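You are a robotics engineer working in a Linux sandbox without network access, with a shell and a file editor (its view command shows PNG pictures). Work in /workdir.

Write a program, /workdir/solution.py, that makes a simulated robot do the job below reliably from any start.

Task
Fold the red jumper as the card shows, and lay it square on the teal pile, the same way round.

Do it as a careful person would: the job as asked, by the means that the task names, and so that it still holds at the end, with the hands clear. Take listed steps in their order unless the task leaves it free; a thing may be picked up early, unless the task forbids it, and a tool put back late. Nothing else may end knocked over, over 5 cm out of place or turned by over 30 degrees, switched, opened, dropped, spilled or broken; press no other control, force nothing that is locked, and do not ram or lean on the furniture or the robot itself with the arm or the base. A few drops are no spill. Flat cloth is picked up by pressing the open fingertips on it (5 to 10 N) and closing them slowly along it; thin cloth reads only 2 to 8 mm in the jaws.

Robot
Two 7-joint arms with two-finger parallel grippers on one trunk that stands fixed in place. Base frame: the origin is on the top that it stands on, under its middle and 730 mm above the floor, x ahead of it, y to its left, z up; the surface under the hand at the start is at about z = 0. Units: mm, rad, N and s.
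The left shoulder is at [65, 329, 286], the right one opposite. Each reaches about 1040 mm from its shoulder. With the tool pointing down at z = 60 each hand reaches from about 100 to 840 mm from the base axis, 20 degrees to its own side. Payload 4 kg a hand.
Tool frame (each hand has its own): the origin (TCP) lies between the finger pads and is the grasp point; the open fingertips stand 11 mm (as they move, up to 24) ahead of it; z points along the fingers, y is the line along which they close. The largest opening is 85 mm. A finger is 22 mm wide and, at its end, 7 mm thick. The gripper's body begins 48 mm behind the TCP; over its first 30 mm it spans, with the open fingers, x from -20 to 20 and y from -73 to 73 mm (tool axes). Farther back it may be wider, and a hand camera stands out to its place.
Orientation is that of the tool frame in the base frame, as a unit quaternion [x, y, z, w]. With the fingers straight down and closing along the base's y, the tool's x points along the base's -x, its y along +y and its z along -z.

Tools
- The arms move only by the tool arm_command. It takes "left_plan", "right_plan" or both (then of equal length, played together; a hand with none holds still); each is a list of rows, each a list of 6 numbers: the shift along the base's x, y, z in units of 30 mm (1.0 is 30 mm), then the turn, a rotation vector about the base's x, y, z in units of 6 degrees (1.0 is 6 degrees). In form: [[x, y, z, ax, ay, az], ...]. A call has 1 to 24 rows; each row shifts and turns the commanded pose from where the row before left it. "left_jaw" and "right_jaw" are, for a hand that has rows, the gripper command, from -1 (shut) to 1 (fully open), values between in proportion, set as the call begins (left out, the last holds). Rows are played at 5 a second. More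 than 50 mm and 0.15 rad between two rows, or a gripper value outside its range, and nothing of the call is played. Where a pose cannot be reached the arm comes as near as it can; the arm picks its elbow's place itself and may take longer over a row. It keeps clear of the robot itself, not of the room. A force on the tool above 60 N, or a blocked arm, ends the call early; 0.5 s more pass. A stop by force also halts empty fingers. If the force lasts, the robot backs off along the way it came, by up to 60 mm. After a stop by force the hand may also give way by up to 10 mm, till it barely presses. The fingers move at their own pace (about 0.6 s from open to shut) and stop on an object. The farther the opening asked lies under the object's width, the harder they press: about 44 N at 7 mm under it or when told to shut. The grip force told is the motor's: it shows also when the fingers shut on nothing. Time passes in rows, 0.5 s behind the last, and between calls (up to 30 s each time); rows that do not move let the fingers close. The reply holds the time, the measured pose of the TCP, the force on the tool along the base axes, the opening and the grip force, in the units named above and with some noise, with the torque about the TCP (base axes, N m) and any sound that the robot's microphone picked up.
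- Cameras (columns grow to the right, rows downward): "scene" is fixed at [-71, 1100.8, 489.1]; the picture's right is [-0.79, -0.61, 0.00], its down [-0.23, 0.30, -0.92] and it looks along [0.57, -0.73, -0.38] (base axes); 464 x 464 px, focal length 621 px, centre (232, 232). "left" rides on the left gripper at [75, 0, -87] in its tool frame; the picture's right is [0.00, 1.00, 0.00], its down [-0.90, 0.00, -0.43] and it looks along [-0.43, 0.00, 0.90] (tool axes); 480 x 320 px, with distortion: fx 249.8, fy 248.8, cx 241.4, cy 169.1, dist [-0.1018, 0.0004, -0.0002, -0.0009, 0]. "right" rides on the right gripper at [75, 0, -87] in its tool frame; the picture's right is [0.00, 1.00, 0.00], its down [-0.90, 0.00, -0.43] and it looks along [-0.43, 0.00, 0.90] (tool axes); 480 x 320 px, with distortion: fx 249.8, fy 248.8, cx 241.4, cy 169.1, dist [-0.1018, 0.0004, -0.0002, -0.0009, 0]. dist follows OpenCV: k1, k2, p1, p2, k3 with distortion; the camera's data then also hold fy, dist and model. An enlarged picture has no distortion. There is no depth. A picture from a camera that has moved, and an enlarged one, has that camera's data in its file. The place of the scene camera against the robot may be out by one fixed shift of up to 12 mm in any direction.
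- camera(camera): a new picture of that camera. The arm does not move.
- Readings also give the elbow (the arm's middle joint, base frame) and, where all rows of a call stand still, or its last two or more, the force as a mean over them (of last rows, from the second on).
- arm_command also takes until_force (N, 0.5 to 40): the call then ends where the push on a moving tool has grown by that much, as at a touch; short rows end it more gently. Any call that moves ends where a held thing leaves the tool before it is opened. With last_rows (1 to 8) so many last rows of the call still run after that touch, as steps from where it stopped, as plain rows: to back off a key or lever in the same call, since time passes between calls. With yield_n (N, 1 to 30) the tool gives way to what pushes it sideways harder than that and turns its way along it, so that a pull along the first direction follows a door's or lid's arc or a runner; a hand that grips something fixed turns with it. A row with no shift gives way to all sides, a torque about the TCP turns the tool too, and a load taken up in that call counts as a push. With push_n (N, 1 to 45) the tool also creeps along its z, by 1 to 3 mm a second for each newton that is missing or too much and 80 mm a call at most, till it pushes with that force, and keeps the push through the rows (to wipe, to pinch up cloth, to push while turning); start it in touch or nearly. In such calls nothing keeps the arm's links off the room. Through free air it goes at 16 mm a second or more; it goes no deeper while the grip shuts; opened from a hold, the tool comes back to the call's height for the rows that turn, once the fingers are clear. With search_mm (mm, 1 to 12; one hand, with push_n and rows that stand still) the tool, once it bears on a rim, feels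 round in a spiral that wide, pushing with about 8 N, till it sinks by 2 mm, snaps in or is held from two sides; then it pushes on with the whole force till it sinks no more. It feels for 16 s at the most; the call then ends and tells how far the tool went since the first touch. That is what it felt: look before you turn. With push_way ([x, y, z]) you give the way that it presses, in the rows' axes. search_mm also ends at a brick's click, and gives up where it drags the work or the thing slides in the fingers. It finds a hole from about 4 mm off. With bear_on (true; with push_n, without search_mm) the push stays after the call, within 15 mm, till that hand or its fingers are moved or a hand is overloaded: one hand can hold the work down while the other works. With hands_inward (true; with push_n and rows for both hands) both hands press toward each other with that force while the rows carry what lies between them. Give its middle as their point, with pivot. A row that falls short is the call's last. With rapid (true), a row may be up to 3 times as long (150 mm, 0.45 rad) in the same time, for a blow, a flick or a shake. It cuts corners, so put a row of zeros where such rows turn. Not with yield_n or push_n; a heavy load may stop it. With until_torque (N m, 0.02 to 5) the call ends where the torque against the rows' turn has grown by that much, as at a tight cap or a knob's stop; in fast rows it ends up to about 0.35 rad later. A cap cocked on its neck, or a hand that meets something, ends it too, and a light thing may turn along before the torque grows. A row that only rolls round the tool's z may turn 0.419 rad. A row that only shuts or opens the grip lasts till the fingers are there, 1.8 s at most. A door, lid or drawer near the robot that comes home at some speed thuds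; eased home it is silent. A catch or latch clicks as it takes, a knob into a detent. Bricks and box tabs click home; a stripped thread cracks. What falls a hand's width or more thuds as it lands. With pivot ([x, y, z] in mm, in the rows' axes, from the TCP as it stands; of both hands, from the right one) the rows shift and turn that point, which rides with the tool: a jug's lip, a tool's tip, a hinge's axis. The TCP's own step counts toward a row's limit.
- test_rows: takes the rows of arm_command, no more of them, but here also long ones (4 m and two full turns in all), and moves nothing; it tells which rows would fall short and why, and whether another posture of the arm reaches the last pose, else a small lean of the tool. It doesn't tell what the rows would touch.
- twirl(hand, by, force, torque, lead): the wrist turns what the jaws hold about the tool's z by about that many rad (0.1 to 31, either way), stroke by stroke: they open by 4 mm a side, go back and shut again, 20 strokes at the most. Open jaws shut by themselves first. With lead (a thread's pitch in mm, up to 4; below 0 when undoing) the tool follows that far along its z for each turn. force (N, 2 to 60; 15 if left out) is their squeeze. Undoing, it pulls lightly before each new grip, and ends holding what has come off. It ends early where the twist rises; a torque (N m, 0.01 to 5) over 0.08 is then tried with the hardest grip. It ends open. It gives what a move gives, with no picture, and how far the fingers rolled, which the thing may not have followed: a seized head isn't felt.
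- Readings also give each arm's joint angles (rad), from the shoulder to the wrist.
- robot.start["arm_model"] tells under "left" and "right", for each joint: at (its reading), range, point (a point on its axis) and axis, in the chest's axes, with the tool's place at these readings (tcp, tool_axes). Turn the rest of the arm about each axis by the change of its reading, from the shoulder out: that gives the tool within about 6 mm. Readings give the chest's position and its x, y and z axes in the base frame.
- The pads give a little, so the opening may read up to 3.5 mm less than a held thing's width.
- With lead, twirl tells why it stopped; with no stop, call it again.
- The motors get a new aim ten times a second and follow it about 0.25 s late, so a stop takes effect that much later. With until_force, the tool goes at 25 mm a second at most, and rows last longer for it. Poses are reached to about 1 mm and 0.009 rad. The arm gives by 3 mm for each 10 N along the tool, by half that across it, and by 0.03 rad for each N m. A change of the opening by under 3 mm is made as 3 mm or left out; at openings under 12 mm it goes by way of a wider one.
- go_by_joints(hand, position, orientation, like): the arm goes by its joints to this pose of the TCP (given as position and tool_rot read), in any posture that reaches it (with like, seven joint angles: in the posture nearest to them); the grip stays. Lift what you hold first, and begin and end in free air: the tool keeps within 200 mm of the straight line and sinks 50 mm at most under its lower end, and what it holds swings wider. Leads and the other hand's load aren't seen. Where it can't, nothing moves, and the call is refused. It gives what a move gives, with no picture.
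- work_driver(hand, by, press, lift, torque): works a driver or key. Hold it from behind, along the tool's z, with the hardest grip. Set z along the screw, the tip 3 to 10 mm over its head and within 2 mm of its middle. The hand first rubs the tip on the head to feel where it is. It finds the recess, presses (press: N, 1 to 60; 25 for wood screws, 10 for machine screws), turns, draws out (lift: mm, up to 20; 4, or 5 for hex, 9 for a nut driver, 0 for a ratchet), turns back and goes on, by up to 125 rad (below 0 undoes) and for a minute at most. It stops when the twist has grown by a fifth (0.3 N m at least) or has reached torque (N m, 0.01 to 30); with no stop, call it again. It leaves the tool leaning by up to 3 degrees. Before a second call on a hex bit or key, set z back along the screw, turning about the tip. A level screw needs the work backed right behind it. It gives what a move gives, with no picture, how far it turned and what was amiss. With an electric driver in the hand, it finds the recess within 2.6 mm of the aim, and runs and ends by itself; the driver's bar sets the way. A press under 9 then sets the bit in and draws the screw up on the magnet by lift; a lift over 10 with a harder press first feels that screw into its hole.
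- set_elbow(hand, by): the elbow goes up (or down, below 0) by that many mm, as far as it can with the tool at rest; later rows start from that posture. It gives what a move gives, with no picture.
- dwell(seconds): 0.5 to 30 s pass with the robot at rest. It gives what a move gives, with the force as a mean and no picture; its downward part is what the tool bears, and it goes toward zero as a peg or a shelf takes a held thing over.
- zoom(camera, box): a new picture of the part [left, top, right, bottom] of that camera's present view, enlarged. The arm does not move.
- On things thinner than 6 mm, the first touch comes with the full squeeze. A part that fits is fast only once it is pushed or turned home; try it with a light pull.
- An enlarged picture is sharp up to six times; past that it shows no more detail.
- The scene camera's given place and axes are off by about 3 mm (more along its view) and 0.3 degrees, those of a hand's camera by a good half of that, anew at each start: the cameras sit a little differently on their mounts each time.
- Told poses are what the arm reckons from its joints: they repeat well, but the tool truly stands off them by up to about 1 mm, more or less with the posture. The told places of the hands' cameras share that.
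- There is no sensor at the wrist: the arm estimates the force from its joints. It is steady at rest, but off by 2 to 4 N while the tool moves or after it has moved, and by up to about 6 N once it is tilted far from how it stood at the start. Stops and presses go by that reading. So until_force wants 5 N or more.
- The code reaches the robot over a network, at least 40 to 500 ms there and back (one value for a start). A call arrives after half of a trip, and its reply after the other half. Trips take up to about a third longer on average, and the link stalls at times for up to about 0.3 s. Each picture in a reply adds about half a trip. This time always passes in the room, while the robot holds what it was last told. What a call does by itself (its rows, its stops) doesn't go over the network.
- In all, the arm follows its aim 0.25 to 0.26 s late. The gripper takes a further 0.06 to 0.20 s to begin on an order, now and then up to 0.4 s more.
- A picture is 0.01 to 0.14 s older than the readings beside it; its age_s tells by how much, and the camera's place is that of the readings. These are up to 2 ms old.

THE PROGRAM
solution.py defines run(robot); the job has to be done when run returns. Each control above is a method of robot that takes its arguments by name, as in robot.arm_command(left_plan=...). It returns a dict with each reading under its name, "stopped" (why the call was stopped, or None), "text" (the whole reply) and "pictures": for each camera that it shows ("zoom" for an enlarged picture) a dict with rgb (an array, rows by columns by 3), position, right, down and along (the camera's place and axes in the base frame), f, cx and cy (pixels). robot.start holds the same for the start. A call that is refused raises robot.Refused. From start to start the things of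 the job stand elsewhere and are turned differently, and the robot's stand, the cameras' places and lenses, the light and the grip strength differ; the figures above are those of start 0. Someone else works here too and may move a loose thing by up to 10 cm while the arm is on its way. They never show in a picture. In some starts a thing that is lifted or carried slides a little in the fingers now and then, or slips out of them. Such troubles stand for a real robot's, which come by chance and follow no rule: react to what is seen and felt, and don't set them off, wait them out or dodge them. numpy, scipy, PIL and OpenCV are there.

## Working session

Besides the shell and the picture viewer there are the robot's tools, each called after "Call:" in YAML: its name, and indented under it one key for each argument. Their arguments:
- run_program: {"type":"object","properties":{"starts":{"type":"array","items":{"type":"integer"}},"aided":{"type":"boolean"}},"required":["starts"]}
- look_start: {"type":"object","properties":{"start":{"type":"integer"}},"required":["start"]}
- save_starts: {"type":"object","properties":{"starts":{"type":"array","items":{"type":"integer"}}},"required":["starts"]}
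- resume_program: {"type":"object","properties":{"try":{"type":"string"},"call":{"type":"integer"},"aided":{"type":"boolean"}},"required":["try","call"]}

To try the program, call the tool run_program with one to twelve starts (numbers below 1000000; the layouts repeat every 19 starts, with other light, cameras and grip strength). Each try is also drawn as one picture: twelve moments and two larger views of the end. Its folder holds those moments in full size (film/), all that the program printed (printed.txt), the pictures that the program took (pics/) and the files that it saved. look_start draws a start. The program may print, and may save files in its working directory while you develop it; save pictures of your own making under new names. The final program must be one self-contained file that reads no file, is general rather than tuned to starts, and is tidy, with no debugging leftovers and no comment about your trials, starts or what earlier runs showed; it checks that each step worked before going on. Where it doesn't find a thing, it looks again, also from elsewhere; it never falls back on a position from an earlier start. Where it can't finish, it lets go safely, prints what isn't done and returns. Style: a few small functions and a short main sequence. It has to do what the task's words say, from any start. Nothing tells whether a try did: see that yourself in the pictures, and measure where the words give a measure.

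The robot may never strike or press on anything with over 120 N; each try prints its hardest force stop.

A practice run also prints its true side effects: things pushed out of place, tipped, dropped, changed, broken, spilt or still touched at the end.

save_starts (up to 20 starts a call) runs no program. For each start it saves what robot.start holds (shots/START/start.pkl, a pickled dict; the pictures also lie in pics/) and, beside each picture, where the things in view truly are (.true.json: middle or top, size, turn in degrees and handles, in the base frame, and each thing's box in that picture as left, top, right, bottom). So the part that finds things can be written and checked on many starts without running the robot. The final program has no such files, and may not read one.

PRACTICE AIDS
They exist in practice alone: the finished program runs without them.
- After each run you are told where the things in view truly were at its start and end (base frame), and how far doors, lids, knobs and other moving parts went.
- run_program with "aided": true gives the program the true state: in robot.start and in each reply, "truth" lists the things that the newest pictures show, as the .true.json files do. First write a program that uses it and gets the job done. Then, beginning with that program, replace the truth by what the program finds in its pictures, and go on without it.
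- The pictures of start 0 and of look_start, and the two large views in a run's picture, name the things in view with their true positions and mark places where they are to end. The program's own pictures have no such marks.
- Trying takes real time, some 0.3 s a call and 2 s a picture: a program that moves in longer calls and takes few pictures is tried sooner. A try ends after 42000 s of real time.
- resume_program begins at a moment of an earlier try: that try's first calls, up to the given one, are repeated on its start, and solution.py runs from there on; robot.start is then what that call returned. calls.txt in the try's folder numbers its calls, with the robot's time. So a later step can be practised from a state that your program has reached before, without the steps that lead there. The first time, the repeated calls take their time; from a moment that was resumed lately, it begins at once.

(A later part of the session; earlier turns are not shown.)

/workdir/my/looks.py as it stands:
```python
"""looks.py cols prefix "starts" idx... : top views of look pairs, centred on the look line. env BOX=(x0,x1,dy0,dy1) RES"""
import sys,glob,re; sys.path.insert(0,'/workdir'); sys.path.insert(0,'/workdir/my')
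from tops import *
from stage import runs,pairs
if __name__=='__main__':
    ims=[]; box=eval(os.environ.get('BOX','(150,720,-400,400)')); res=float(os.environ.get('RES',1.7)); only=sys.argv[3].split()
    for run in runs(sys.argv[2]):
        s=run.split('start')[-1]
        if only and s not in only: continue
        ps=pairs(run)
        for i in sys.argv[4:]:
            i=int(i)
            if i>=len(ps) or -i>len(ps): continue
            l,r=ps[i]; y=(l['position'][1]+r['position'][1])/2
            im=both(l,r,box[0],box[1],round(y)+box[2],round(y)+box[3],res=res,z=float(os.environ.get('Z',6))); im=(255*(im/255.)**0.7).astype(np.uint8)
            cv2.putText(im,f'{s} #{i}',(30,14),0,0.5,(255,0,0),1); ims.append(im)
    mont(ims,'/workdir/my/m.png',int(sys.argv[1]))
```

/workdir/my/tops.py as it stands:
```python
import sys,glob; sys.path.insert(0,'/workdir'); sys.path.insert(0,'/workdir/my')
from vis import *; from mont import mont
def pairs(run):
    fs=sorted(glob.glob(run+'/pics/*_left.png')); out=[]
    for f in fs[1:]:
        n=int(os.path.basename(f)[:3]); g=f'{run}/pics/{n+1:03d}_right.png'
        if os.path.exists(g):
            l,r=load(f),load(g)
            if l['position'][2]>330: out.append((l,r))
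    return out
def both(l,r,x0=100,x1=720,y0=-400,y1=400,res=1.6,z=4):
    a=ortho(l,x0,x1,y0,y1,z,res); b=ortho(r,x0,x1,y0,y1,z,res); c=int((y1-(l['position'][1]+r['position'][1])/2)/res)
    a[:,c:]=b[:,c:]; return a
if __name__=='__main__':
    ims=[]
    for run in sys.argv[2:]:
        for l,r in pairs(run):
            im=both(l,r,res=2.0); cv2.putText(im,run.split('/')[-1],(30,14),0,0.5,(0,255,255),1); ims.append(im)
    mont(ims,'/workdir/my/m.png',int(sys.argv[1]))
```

View /workdir/my/m.png

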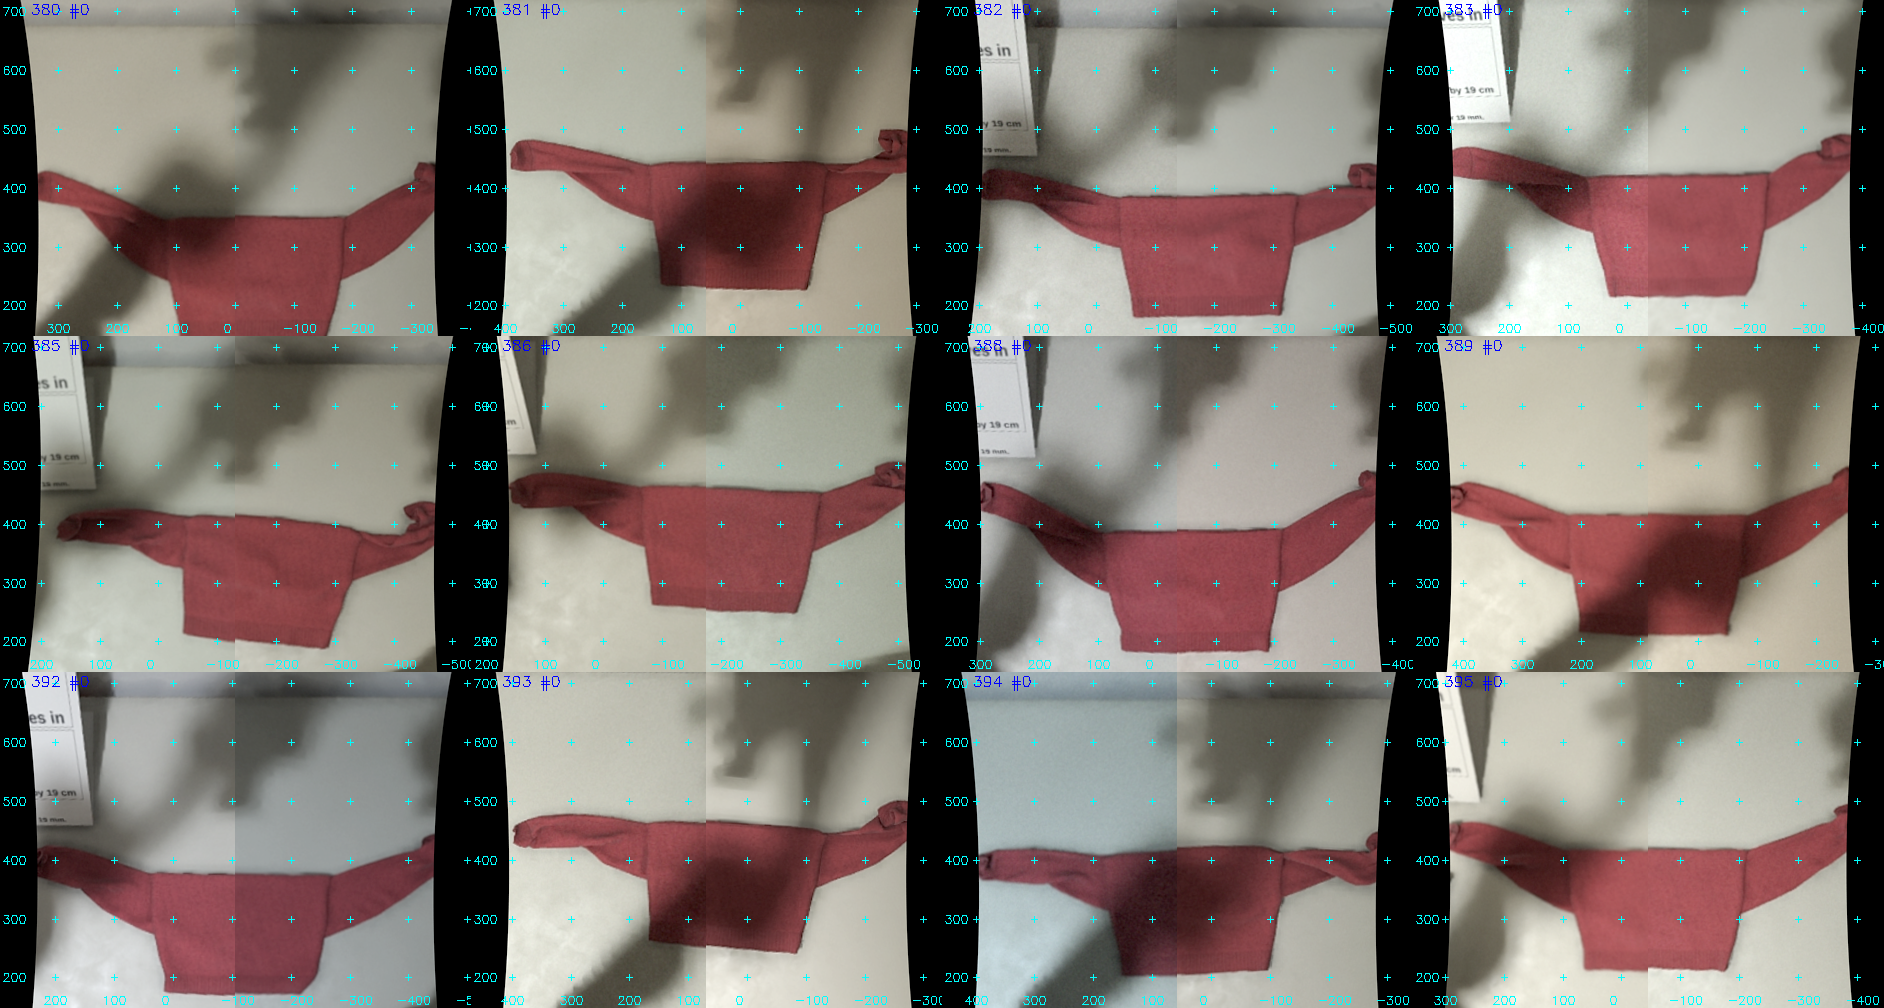

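```bash
cd /workdir && python3 my/looks.py 4 020 "" 1; for s in 380 381 382 383 385 386 388 389 392 393 394 395; do echo == $s; grep -E -m8 "tips|\[down|\[shut|\[up|truth" runs/020_start$s/log.txt | head -6| cut -c1-190; done
```

```text
== 380
    tips [385.  199.2] [439.2  37. ] [13.2 11.6]
[down] t=46.7 real=96 l:[396, 202, 3, -101, 0, 0] F[-1, 0, 14] w30.0 sw2 r:[450, 42, 4, -49, 0, 0] F[0, 2, 6] w30.4 sw0
[shut] t=48.3 real=195 l:[395, 202, 4, -102, 0, 0] F[-1, 0, 12] w1.9 sw2 r:[450, 42, 4, -49, 0, 0] F[-1, 2, 8] w4.8 sw0
    truth centre=[375, 121, 23] own_corners=[[399, 220, 5], [460, 32, 6], [397, 77, 9], [319, 117, 3]] neck=[441, 142, 2] top_z=87 0.19
[up] t=55.9 real=587 l:[319, 335, 329, 90, 0, 0] F[1, -2, -1] w1.9 sw8 r:[319, -334, 329, 90, 0, 0] F[-1, 2, 0] w4.0 sw0
    truth centre=[304, -30, 6] own_corners=[[396, 336, 23], [418, -302, 3], [248, -194, 1], [254, 124, 1]] neck=[205, -33, 2] top_z=31 0.67
== 381
    tips [512.1 359.6] [550.1 196. ] [24.8 -7.3]
[down] t=40.6 real=105 l:[523, 362, 4, -107, 0, 0] F[-1, -2, 7] w30.4 sw2 r:[561, 200, 5, -54, 1, 1] F[1, 0, 6] w30.4 sw2
[shut] t=42.0 real=221 l:[523, 362, 5, -107, 1, 0] F[-4, 0, 9] w2.4 sw2 r:[561, 200, 5, -54, 0, 1] F[2, 1, 6] w4.8 sw4
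    truth centre=[495, 283, 23] own_corners=[[528, 379, 6], [573, 183, 9], [511, 237, 9], [439, 285, 3]] neck=[563, 296, 2] top_z=86 0.19
[up] t=49.2 real=661 l:[331, 393, 329, 90, 0, 0] F[0, -4, -1] w2.0 sw4 r:[330, -276, 329, 90, 0, 0] F[1, 3, -1] w3.6 sw-2
    truth centre=[390, 9, 6] own_corners=[[442, 377, 19], [475, -237, 10], [366, -163, 1], [346, 153, 1]] neck=[305, -10, 2] top_z=28 0.62
== 382
    tips [396.9  47.2] [ 443.1 -116.4] [5.7 1.4]
[down] t=51.5 real=149 l:[408, 49, 3, -104, 0, -1] F[-3, 1, 7] w30.4 sw4 r:[454, -113, 3, -51, 0, 0] F[0, 0, 7] w30.4 sw2
[shut] t=53.3 real=264 l:[408, 49, 4, -105, 0, 0] F[-2, 1, 6] w2.9 sw2 r:[453, -113, 4, -51, 0, 0] F[0, 0, 7] w6.4 sw2
    truth centre=[386, -32, 23] own_corners=[[414, 66, 6], [467, -128, 5], [405, -77, 9], [329, -33, 3]] neck=[453, -14, 2] top_z=87 0.19
[up] t=60.7 real=696 l:[311, 198, 330, 90, 0, 0] F[0, -2, -1] w2.3 sw4 r:[311, -472, 329, 90, 0, 0] F[1, 2, -2] w4.9 sw2
    truth centre=[340, -186, 8] own_corners=[[394, 185, 15], [413, -431, 4], [309, -351, 1], [309, -48, 1]] neck=[303, -209, 2] top_z=30 0.61
== 383
    tips [515.9  99. ] [617.6 -35.5] [ 4.1 10.1]
[down] t=46.9 real=128 l:[525, 105, 3, -83, 0, -1] F[0, 0, 8] w28.7 sw2 r:[627, -29, 4, -30, 0, 1] F[-1, 0, 6] w30.1 sw2
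[shut] t=48.4 real=221 l:[524, 104, 4, -83, 0, 0] F[2, 0, 7] w2.8 sw2 r:[627, -30, 4, -30, 0, 0] F[-1, 0, 5] w6.6 sw2
    truth centre=[533, 22, 23] own_corners=[[522, 122, 6], [642, -35, 6], [567, -12, 8], [480, 1, 3]] neck=[588, 64, 1] top_z=86 0.19
[up] t=54.8 real=580 l:[330, 298, 329, 90, 0, 0] F[2, -1, -2] w2.8 sw6 r:[330, -373, 329, 90, 0, 0] F[0, 1, -2] w5.2 sw0
    truth centre=[376, -83, 6] own_corners=[[442, 299, 8], [457, -332, 12], [339, -256, 1], [334, 58, 1]] neck=[295, -100, 5] top_z=29 0.62
== 385
    tips [440.2 -27.7] [ 473.3 -195.8] [ 21.8 -15.7]
[down] t=50.3 real=102 l:[450, -26, 3, -109, 0, 0] F[3, 2, 7] w30.8 sw2 r:[484, -193, 3, -56, 0, 0] F[0, -2, 7] w30.4 sw0
[shut] t=52.2 real=234 l:[450, -27, 4, -109, 0, -1] F[2, 1, 7] w4.2 sw2 r:[484, -193, 4, -56, 0, 1] F[-1, 0, 9] w4.9 sw0
    truth centre=[426, -103, 22] own_corners=[[462, -13, 5], [494, -205, 10], [440, -149, 10], [369, -99, 3]] neck=[490, -86, 2] top_z=80 0.19
[up] t=59.6 real=681 l:[307, 206, 329, 90, 0, -1] F[2, -5, 1] w2.7 sw8 r:[307, -462, 330, 90, 0, 0] F[0, 5, -1] w4.2 sw2
    truth centre=[351, -185, 7] own_corners=[[402, 162, 33], [407, -429, 19], [311, -349, 1], [339, -52, 1]] neck=[301, -201, 2] top_z=36 0.6
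== 386
    tips [507.7 -17.7] [ 522.2 -186.3] [ 31.6 -11.9]
[down] t=46.7 real=113 l:[519, -18, 3, -115, 0, -1] F[0, -1, 3] w29.6 sw2 r:[533, -185, 4, -62, 0, 1] F[0, -1, 8] w30.8 sw0
[shut] t=48.4 real=231 l:[519, -17, 4, -115, 0, -1] F[0, -1, 5] w3.2 sw2 r:[533, -185, 4, -62, 0, 1] F[0, -1, 8] w4.8 sw0
    truth centre=[481, -91, 23] own_corners=[[529, -1, 6], [541, -197, 9], [490, -139, 8], [426, -80, 3]] neck=[550, -88, 2] top_z=86 0.19
[up] t=56.5 real=712 l:[331, 159, 330, 90, 0, 0] F[2, -3, -3] w2.8 sw0 r:[330, -508, 330, 90, 0, 0] F[0, 4, 0] w3.6 sw2
    truth centre=[406, -210, 6] own_corners=[[447, 150, 31], [471, -470, 16], [364, -377, 1], [362, -64, 1]] neck=[318, -217, 2] top_z=31 0.63
== 388
    tips [473.8  48.3] [569.5 -92.8] [21.  -6.7]
[down] t=46.7 real=129 l:[483, 53, 4, -86, 0, -1] F[-2, 0, 6] w30.0 sw2 r:[580, -87, 2, -33, 0, 0] F[-1, 0, 6] w30.7 sw2
[shut] t=48.3 real=234 l:[482, 52, 4, -86, 0, 0] F[-3, 0, 5] w3.6 sw2 r:[579, -86, 3, -33, 0, 1] F[-1, 1, 5] w7.2 sw2
    truth centre=[487, -27, 23] own_corners=[[482, 72, 6], [592, -91, 2], [520, -64, 9], [435, -46, 3]] neck=[544, 13, 2] top_z=84 0.19
[up] t=55.4 real=612 l:[330, 301, 330, 90, 0, 0] F[-2, -1, 0] w2.9 sw6 r:[331, -369, 328, 90, 0, 0] F[0, 2, 0] w6.0 sw0
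    truth centre=[347, -58, 6] own_corners=[[446, 279, 24], [471, -340, 3], [292, -223, 1], [291, 96, 1]] neck=[249, -65, 2] top_z=29 0.66
== 389
    tips [462.6 348.7] [528.5 190.8] [ 25.4 -23.2]
[down] t=44.2 real=122 l:[473, 353, 4, -97, 0, 0] F[0, -2, 8] w30.0 sw2 r:[538, 196, 3, -45, 0, 0] F[2, -2, 4] w30.8 sw2
[shut] t=45.9 real=224 l:[473, 353, 5, -98, 0, 0] F[-2, -1, 6] w3.9 sw2 r:[538, 195, 4, -44, 0, 0] F[1, -2, 4] w5.9 sw2
    truth centre=[460, 272, 23] own_corners=[[476, 373, 7], [549, 188, 5], [484, 229, 9], [405, 265, 3]] neck=[525, 297, 2] top_z=84 0.19
[up] t=52.8 real=639 l:[330, 421, 330, 90, 0, 0] F[2, -4, -2] w3.1 sw4 r:[330, -250, 330, 90, 0, 0] F[2, 0, 1] w4.3 sw0
    truth centre=[367, 75, 5] own_corners=[[444, 400, 27], [481, -224, 4], [313, -87, 1], [318, 228, 5]] neck=[270, 74, 2] top_z=32 0.66
== 392
    tips [399.4 -10.9] [ 461.1 -170.1] [ 27.9 -28. ]
[down] t=48.2 real=136 l:[409, -8, 3, -99, 0, -1] F[-1, 0, 11] w30.0 sw2 r:[471, -166, 3, -46, 0, 0] F[-1, 0, 8] w30.0 sw0
[shut] t=49.7 real=235 l:[409, -8, 4, -99, 0, -1] F[1, 2, 8] w3.9 sw2 r:[472, -166, 3, -45, 0, 0] F[0, 0, 7] w6.0 sw0
    truth centre=[395, -89, 23] own_corners=[[412, 10, 8], [482, -173, 8], [418, -132, 9], [340, -95, 3]] neck=[460, -65, 2] top_z=87 0.19
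[up] t=56.5 real=631 l:[310, 230, 329, 90, 0, 0] F[1, -2, -1] w3.6 sw8 r:[312, -440, 329, 90, 0, 0] F[0, 2, 0] w4.5 sw2
    truth centre=[324, -113, 5] own_corners=[[402, 216, 32], [427, -420, 10], [271, -272, 1], [277, 41, 1]] neck=[228, -112, 2] top_z=34 0.65
== 393
    tips [474.8 390.7] [560.1 241. ] [14.2 10.3]
[down] t=44.2 real=97 l:[485, 396, 4, -90, 0, 0] F[0, 1, 11] w31.0 sw2 r:[569, 246, 5, -38, 6, 6] F[2, 1, 2] w30.2 sw2
[shut] t=45.9 real=215 l:[484, 396, 4, -90, 0, -1] F[0, 1, 12] w3.6 sw2 r:[569, 247, 5, -37, 5, 7] F[1, 0, 4] w6.8 sw2
    truth centre=[483, 312, 23] own_corners=[[485, 413, 8], [586, 245, 5], [512, 273, 9], [428, 298, 3]] neck=[544, 345, 1] top_z=87 0.19
[up] t=52.8 real=636 l:[330, 403, 330, 90, 0, 0] F[-1, -4, 1] w2.9 sw4 r:[329, -264, 329, 90, 0, 0] F[1, 4, -1] w4.3 sw0
    truth centre=[405, 27, 6] own_corners=[[436, 392, 24], [458, -229, 11], [362, -139, 1], [370, 169, 2]] neck=[323, 21, 2] top_z=32 0.62
== 394
    tips [461.4 266.8] [493.7  98.9] [ 7.  -4.6]
[down] t=40.2 real=118 l:[472, 268, 4, -109, 0, 0] F[-4, -2, 9] w30.9 sw4 r:[504, 101, 4, -56, 0, 0] F[1, 1, 7] w30.4 sw2
[shut] t=41.8 real=232 l:[473, 269, 4, -109, 0, -1] F[-6, -1, 8] w4.4 sw4 r:[504, 102, 4, -56, -1, 0] F[0, 2, 7] w4.4 sw2
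    truth centre=[443, 191, 23] own_corners=[[479, 285, 8], [514, 91, 8], [457, 144, 9], [387, 197, 3]] neck=[511, 201, 2] top_z=87 0.19
[up] t=49.0 real=670 l:[316, 391, 330, 90, 0, -1] F[0, -6, -1] w3.6 sw8 r:[314, -275, 330, 90, 0, 0] F[1, 8, 1] w3.6 sw-2
    truth centre=[357, 31, 7] own_corners=[[393, 377, 31], [433, -260, 5], [341, -130, 1], [325, 168, 1]] neck=[308, 10, 2] top_z=31 0.61
== 395
    tips [543.2  22.3] [ 588.6 -139.7] [ 22.6 -42.2]
    tips [544.2  23.7] [ 588.3 -142.2] [ 0.3 -0.6]
[down] t=49.6 real=103 l:[555, 26, 4, -105, 0, 0] F[-2, 2, 11] w30.8 sw2 r:[599, -139, 3, -52, 0, 0] F[1, -1, 7] w30.4 sw2
[shut] t=51.4 real=215 l:[555, 26, 5, -105, 0, -1] F[-5, 1, 8] w3.6 sw2 r:[599, -139, 3, -52, 0, 0] F[0, -1, 5] w6.1 sw2
    truth centre=[532, -53, 23] own_corners=[[561, 45, 6], [608, -149, 5], [550, -98, 9], [475, -52, 3]] neck=[599, -36, 2] top_z=87 0.19
[up] t=58.6 real=616 l:[330, 291, 329, 90, 0, 0] F[-2, -5, 1] w3.2 sw8 r:[330, -379, 329, 90, 0, 0] F[-1, -1, 0] w4.8 sw0
```

View /workdir/my/m.png

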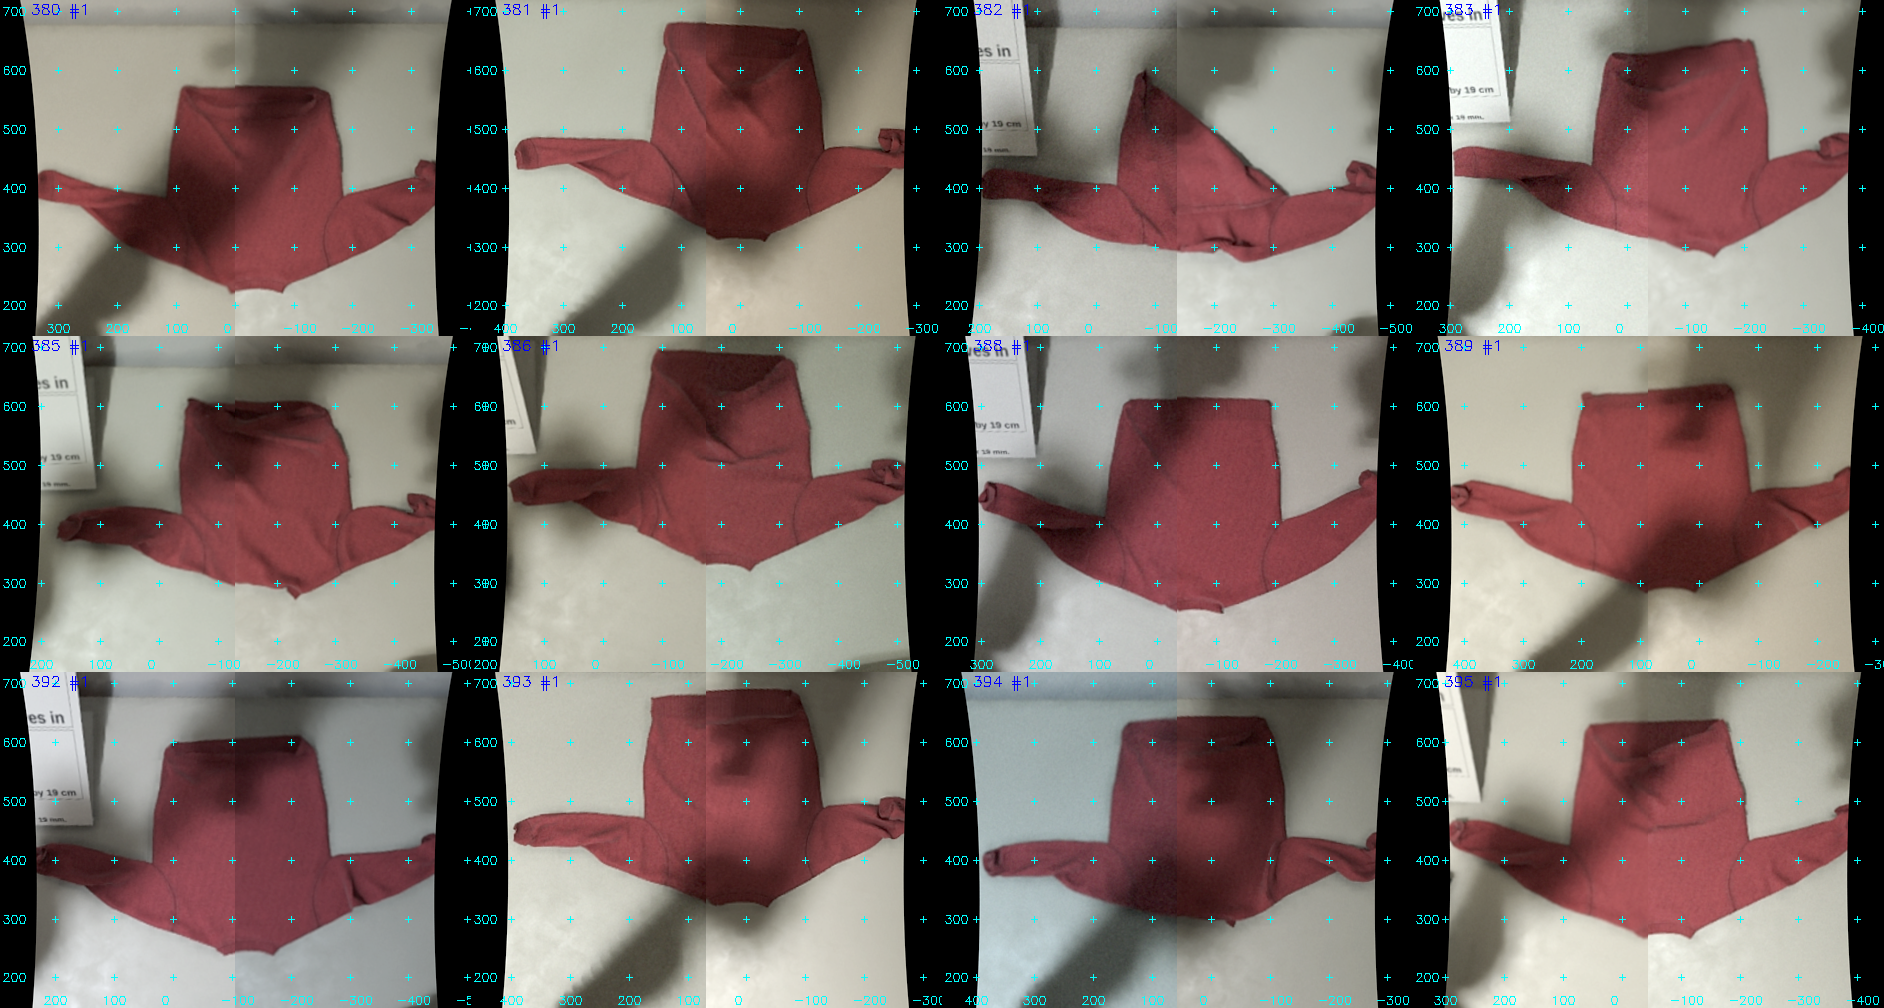

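```bash
cd /workdir && cat old/exp15.py | head -230; d=$(ls -d runs/017_start* | head -1); head -30 $d/log.txt | cut -c1-220
```

```text
import sys; sys.path.insert(0,'/workdir')
from lib2 import *
def flip_way(F,k,p0,S,target,h0,turn):
    r=k*(p0[1]-S[1]); R=np.linalg.norm(p0-S); out=[at(F.w(p0[0]-4,S[1]+k*c*r),s*r,h0+turn*f) for c,s,f in ((0.88,0.3,0.05),(0.58,0.7,0.25),(0,0.9,0.5))]
    d0=np.array([p0[0]-S[0],0,r]); d1=np.r_[target-S,0]; e=unit(F.a+ang(d1))
    for f in (0.35,0.7):
        d=d0*(1-f)+d1*f; d*=0.93*R/np.linalg.norm(d); out.append(at(F.w(*(S+d[:2])),d[2]+8,h0+turn*(0.5+0.5*f),-15*f*e))
    return out+[at(F.w(*target),18,h0+turn,-20*e)]
def run(robot):
    b=Arms(robot); t=b.truth(); V=((START-17)//19)%12; yc=-60
    method,sweep=[('P',0),('S6',1),('S6',0),('P',1),('S6',1),('P',0),('S6',0),('S6',1),('P',0),('P',1),('S6',1),('S6',0)][V]
    zd=[185,205,225][V%3]; gv=V%4; zw=[7,12][V>5]; print('variant',method,'sw',sweep*zw,'zd',zd,'carry',gv)
    oc=np.array(t['own_corners']); c=np.array(t['centre'])
    b.move(**{h:P(350,b.pose(h)[1],220,b.pose(h)[3]) for h in HANDS})
    b.joints('right',P(380,-100,200,0)); b.joints('left',P(380,300,200,-60))
    G={}
    for h,q in zip(HANDS,oc[:2]):
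        d=(q-c)[:2]; d/=np.linalg.norm(d); G[h]=grip(q[:2]-12*d,0,ang(d)-(180 if h=='left' else 0),30,z=1)
    pinch(b,G,30)
    H={'left':70,'right':110}
    def both(*way,hd=H,**kw):
        b.move(**{h:[P(x,yc+s*SIDE[h],z,hd[h],lx,0) for x,s,z,lx in way] for h in HANDS},**kw)
    b.move(left=[G['left']+P(-20,0,100),P(400,330,200,0),P(330,yc+335,330,90)],right=[G['right']+P(-30,-30,100),P(400,-100,200,40),P(330,yc-335,330,90)]); b.log('up'); b.logq()
    s0=312; both((125,s0,315,-28)); b.hold(HANDS,3); b.pic('scene'); b.truth()
    both((150,s0,zd,-25),(250,s0,zd-15,-8),(415,s0+4,35,0),(432,s0+4,14,0)); b.log('laid'); b.logq()
    release(b,HANDS,50)
    if sweep:
        b.move(**{h:b.pose(h)+P(0,0,50) for h in HANDS})
        def stroke(*way,**kw): b.move(**{h:[at(np.array([432,yc+(s0+4)*SIDE[h]])+d*unit(68*SIDE[h]),z,H[h]) for d,z in way] for h in HANDS},**kw)
        stroke((-75,60),(-75,zw),jaw=16); stroke((75,zw),(85,50),step=25); b.log('swept')
    pts=halves(look(b,'look1',yc,340),yc); mid=np.median(pts[:,1]); pts=pts[abs(pts[:,1]-mid)<180]
    hem={h:pts[np.argmax(pts@[-1,0.6*SIDE[h]])] for h in HANDS}; crease=edge(pts,0,1,mid-90,mid+90); print('hem',hem,'crease',crease)
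    G={h:grip(hem[h]+[10,-16*SIDE[h]],0,90*SIDE[h],36,z=1) for h in HANDS}
    pinch(b,G,36)
    s=np.linalg.norm(G['left'][:2]-G['right'][:2])/2; x0=(G['left'][0]+G['right'][0])/2; r=np.clip(crease-x0,185,200); x1=min(crease+r+5,640); yc=(G['left'][1]+G['right'][1])/2
    both((x0+0.3*r,s,0.5*r,0),(crease,s,0.87*r,0),(crease+0.65*r,s,0.6*r,0),(x1,s,10,-10),hd={'left':90,'right':-90}); b.log('flipped')
    release(b,HANDS,30); b.move(**{h:b.pose(h)+P(22,0,6,0,10) for h in HANDS})
    pics=look(b,'look2',yc,420); pts=halves(pics,yc); F=fit_body(pts,Frame((250,yc),0)); q=F.loc(pts); print('frame',F.o,F.a,widths(q,(30,55,100,200,260,340)))
    for h,p in zip(HANDS,pics):
        cuff,al,L=sleeve_end(q,SIDE[h],np.array([96,148*SIDE[h]]),165); print('cuff',h,cuff,al,L); close_up(b,h,p,[*F.w(*(cuff-30*unit(al))),8],70)
    end=355; ln=87; a=26; W=36
    def let_go(dirs):
        release(b,list(dirs),26)
        b.move(**{h:[b.pose(h)+P(*(22*d),10),b.pose(h)+P(*(28*d),90)] for h,d in dirs.items()})
    def sleeve(k,line,beyond,v1):
        own,other=('left','right') if k>0 else ('right','left'); S=np.array([42,line*k])
        cuff,al,L=sleeve_end(q,k,S+[54,0],beyond); ca=24; p0=cuff-ca*unit(al); R=np.linalg.norm(p0-S)
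        h0=F.a+al-90*k; g=grip(F.w(*(cuff-(ca-W/2)*unit(al))),F.a+al+180,h0,W,6)
        v1=max(v1,2*line-k*p0[1]+8); al1=-k*np.degrees(np.arcsin((line-v1)/R)); target=S+(R-3)*unit(al1); print('cuff',own,cuff,al,L,'R',R,'target',target)
        b.move(**{own:P(g[0],g[1],130,g[3]),other:P(370,yc-k*330,220,-45*k)})
        down(b,{own:g},W); shut(b,{own:g},{own:-unit(F.a+al)*W/2}); b.move(**{own:flip_way(F,k,p0,S,target,h0,180*k-al+al1)},step=35); b.log('sleeve'); let_go({own:unit(F.a+al1)})
        b.move(**{own:P(470,yc+k*130,170,45*k)})
    if method=='P':
        for k in (1,-1): sleeve(k,148,165,-42)
        q=F.loc(halves(look(b,'lookP',yc,420),yc,z=8)); print('edges',widths(q,(30,55,100,160,220,280,end-15)))
    for k in (1,-1):
        own,other=('left','right') if k>0 else ('right','left'); inward=F.a-90*k; v=unit(inward); G={}; way={}
        for h,u,z in ((own,62,18),(other,end-17,12)):
            e=np.clip(k*runs(q,u-8,u+8)[int(k<0)],115,140) if h==other else np.clip(k*runs(q,u-8,u+8)[int(k<0)],135,165) if method=='P' else 152
            side=(-4 if h==own else 0)*unit(F.a); G[h]=grip(F.w(u,k*(e-a+W/2)),inward,F.a,W,6,side); r=max(e-a-ln,5); print('side',k,h,e)
            way[h]=arc(F.w(u,k*(e-a)),F.w(u,k*(ln-r)),z+5*(method=='P' and h==own),r+10,F.a,F.a,G[h][4:],-25*v+side)
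        b.move(**{own:P(G[own][0]+20,G[own][1],170,*G[own][3:]),other:P(520,yc-k*130,170,F.a)})
        b.move(**{other:P(G[other][0],G[other][1],100,*G[other][3:])})
        down(b,G,W); shut(b,G,{h:v*W/2 for h in G}); b.move(**way,step=30); b.log('folded'); let_go({h:v for h in HANDS})
        b.move(**{other:P(500,yc-k*160,170,0),own:P(330,yc+k*140,170,0)})
        q=F.loc(halves(look(b,'side',yc,420),yc,z=8)); print('edges',widths(q,(30,55,100,160,220,280,end-15)))
        if method=='S6':
            sleeve(k,22,112,-50 if sweep else -25)
            q=F.loc(halves(look(b,'lookT',yc,420),yc,z=8)); print('edges',widths(q,(30,55,100,160,220,280,end-15)))
    close_up(b,'scene',b.pic('scene'),[*F.w(180,0),10],90)
    a2,land,zs=[(30,12,68),(30,12,78),(38,18,68),(38,18,78)][gv]
    mid0=runs(q,45,65).mean(); mid=runs(q,end-20,end-8).mean(); top=q[abs(q[:,1]-mid0)<60,0].min(); G={}; way={}
    for h in HANDS:
        k=SIDE[h]; v=mid+62*k; end=edge(q,0,1,v-10,v+10); side=-10*k*unit(F.a+90)
        G[h]=grip(F.w(end-a+W/2,v),F.a+180,F.a+90*k,W,6,side); u1=top+land+a
        way[h]=arc(F.w(end-a,v),F.w(u1,mid0+62*k),26,(end-a-u1)*0.43,G[h][3],G[h][3],G[h][4:],22*unit(F.a)+side,8)
    b.move(**{h:P(420,yc+130*SIDE[h],160,90*SIDE[h]) for h in HANDS})
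    pinch(b,G,W,shift=unit(F.a+180)*W/2)
    b.move(**way,step=35); b.log('hem')
    release(b,HANDS,28)
    b.move(**{h:b.pose(h)+P(*(-25*unit(F.a)),8) for h in HANDS})
    q=F.loc(halves(look(b,'hemmed',yc,380),yc,z=14)); print('package',widths(q,(40,80,120,160)))
    close_up(b,'scene',b.pic('scene'),[*F.w(95,0),10],60)
    a=a2; W=a+10; s=64; top=q[:,0].min(); end=edge(q,0,1,-40,40); mid=runs(q,top+45,top+70).mean()
    G={}; side={'left':-8,'right':20}; u0={}
    for h in HANDS:
        v=mid+s*SIDE[h]; u0[h]=edge(q,0,-1,v-10,v+10)+a
        G[h]=grip(F.w(u0[h]-W/2,v),F.a,F.a+90,W,3,side[h]*unit(F.a+90),z=-1)
    b.move(left=P(350,yc+150,170,90),right=P(380,yc-150,170,0,0,10))
    b.move(right=P(G['right'][0],G['right'][1]-30,130,*G['right'][3:]))
    down(b,G,W); shut(b,G,{h:unit(F.a)*(W/2-5) for h in G}); close_up(b,'scene',b.pic('scene'),[*F.w(60,0),20],60)
    u=np.mean(list(u0.values())); L=end-u+5; T=Frame((329,684),-25)
    def carry(way,**kw): b.move(**{h:[held(Frame(o,A).w(0,(s+1)*SIDE[h]),z,A,90,side[h],r) for o,z,A,r in way] for h in HANDS},step=35,turn=6,**kw)
    carry([(F.w(u+du,mid),z,F.a,0) for du,z in ((15,60),(60,125),(95,175),(100,250))]); b.log('lifted'); b.truth()
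    t0=-88; t1=L-(end-top)/2+3; print('L',L,'t1',t1)
    carry([((340,350),260,F.a/2+T.a/2,0),(T.w(0,-60),265,T.a,0),(T.w(t0,0),L+85,T.a,0)]); b.log('over'); sc=b.pic('scene'); close_up(b,'scene',sc,[*T.w(-60,0),150],130)
    carry([(T.w(t0+f*(t1-t0),0),zs+2+g*(L+55-zs),T.a,-32*min(1.3*f,1)) for f,g in ((0.03,1),(0.3,0.83),(0.62,0.55),(0.88,0.24),(1,0))]); b.log('placed'); b.truth(); close_up(b,'left',b.pic('left'),[*T.w(t1,40),70],150)
    release(b,HANDS,32)
    d=unit(T.a); b.move(**{h:[b.pose(h)+P(*((a+10)*d),6),b.pose(h)+P(*((a+10)*d),80,0,*(15*d))] for h in HANDS},step=20)
    b.move(right=P(380,330,200,70,0,30),left=P(320,740,220,90))
    b.move(left=P(329,650,330,90,0,11),right=P(380,100,200,60,0,20),step=35); b.log('end'); b.pic('left'); b.truth()
    close_up(b,'scene',sc,[329,684,60],110)
    truth centre=[502, 233, 24] own_corners=[[504, 330, 5], [601, 158, 3], [532, 193, 9], [449, 221, 3]] neck=[565, 265, 1] top_z=88 0.2
variant P sw 0 zd 225 carry 1
[down] t=28.2 real=79 l:[505, 318, 3, -91, 0, 0] F[0.3, -0.7, 6.5] w30.4 r:[592, 166, 4, -37, 0, 0] F[0.2, -0.5, 3.8] w30.4
[shut] t=33.9 real=474 l:[505, 318, 4, -91, 0, 0] F[0.1, -0.5, 9.6] w3.6 r:[592, 165, 5, -37, 0, 0] F[0.7, -1.2, 4.8] w6.4
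    truth centre=[504, 233, 23] own_corners=[[511, 333, 6], [601, 160, 9], [532, 193, 9], [449, 221, 3]] neck=[565, 264, 2] top_z=87 0.19
[up] t=40.7 real=782 l:[329, 274, 327, 90, 0, 0] F[1.2, -2.5, 0.0] w3.6 r:[329, -395, 326, 90, 0, 0] F[0.2, 2.0, 0.2] w4.8
     left [0.375, -0.098, 0.161, 1.81, 0.01, 1.422, -1.78] [25.0, 350.0, 705.1]
     right [-0.101, -0.087, 0.126, 1.803, 0.01, 1.424, 1.796] [24.1, -332.0, 705.0]
    truth centre=[127, -72, 211] own_corners=[[118, 240, 305], [124, -365, 319], [124, -235, 165], [141, 83, 154]] neck=[139, -80, 113] top_z=326 0.16
[laid] t=46.8 real=1044 l:[432, 256, 14, 70, 0, 0] F[-1.3, -1.2, 1.1] w3.2 r:[432, -376, 15, 110, 0, 0] F[0.1, 0.8, 0.6] w4.3
     left [0.288, 0.613, 0.134, 2.079, -0.18, 0.464, -1.234] [293.9, 266.0, 630.1]
     right [-0.077, 0.606, 0.065, 2.091, -0.082, 0.45, 2.126] [298.9, -353.9, 632.2]
[open] t=48.3 real=1101 l:[432, 256, 14, 70, 0, 0] F[-0.9, -0.6, 1.5] w50.0 r:[431, -376, 14, 110, 0, 0] F[0.5, 0.5, 0.3] w50.0
[look1] t=56.9 real=1156 l:[341, 71, 380, 90, 0, 6] F[2.1, -0.9, -0.6] w40.0 r:[341, -190, 380, -90, 0, -6] F[-0.1, -0.8, 0.4] w40.0
    tidy right [1.52, 0.021, 1.007, 1.541, 0.075, 1.635, -2.084] -> [0.71, 0.033, 0.164, 1.522, 0.086, 1.639, -2.115]
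    truth centre=[353, -66, 6] own_corners=[[409, 247, 19], [460, -369, 11], [301, -225, 5], [305, 85, 2]] neck=[260, -67, 2] top_z=29 0.63
hem {'left': array([204.,  58.]), 'right': array([ 200., -178.])} crease 400.7
[down] t=64.9 real=1180 l:[214, 42, 1, 90, 0, 0] F[0.0, -0.2, 5.2] w36.0 r:[212, -161, 2, -90, -4, -4] F[2.0, -1.3, 8.8] w37.7
[shut] t=66.2 real=1225 l:[216, 41, 2, 90, 0, 0] F[1.6, -0.2, 7.0] w4.1 r:[210, -160, 3, -90, -4, -4] F[-0.8, 0.1, 15.7] w2.4
    truth centre=[346, -67, 6] own_corners=[[411, 241, 19], [460, -368, 10], [292, -224, 4], [298, 85, 1]] neck=[249, -68, 2] top_z=29 0.62
[flipped] t=69.5 real=1349 l:[593, 42, 8, 90, -11, 0] F[-1.0, -0.9, 2.1] w3.6 r:[595, -163, 6, -90, -10, 0] F[-0.5, -0.5, 0.6] w2.4
[open] t=70.8 real=1387 l:[593, 43, 7, 90, -11, 0] F[0.2, 0.0, 2.3] w29.5 r:[595, -163, 7, -90, -10, 0] F[-0.9, -0.2, 0.1] w30.4
[look2] t=75.4 real=1449 l:[420, 70, 380, 90, 0, 6] F[1.1, -0.3, -0.1] w39.6 r:[420, -190, 380, -90, 0, -6] F[-0.5, -1.6, -0.5] w40.5
    truth centre=[425, -66, 4] own_corners=[[412, 241, 20], [460, -368, 10], [299, -220, 4], [306, 87, 1]] neck=[256, -64, 2] top_z=28 0.91
frame [257.900698   -63.91074606] -0.31346624825232194 30:105/-117 55:167/-180 100:235/-260 200:144/-330 260:136/-135 340:124/-118 ends -8 356
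cuff left [170.13795205 334.27055975] 68.29684185468689 200.48231185118053
cuff right [ 195.91476911 -331.76114442] -61.466151629297556 209.16768221824105
cuff left [170.13795205 334.27055975] 68.29684185468689 200.48231185118053 R 202.75696998651816 target [169.63303256  -5.6641014 ]
[down] t=83.0 real=1476 l:[428, 264, 1, -22, -2, -6] F[0.3, -0.5, 2.5] w36.0 r:[370, -390, 219, -45, 0, 0] F[0.2, -1.2, 0.7] w40.5
[shut] t=84.3 real=1526 l:[422, 248, 3, -22, -2, -6] F[2.3, 1.0, 4.0] w5.2 r:[370, -390, 219, -45, 0, 0] F[0.1, -1.2, 0.7] w40.5
```

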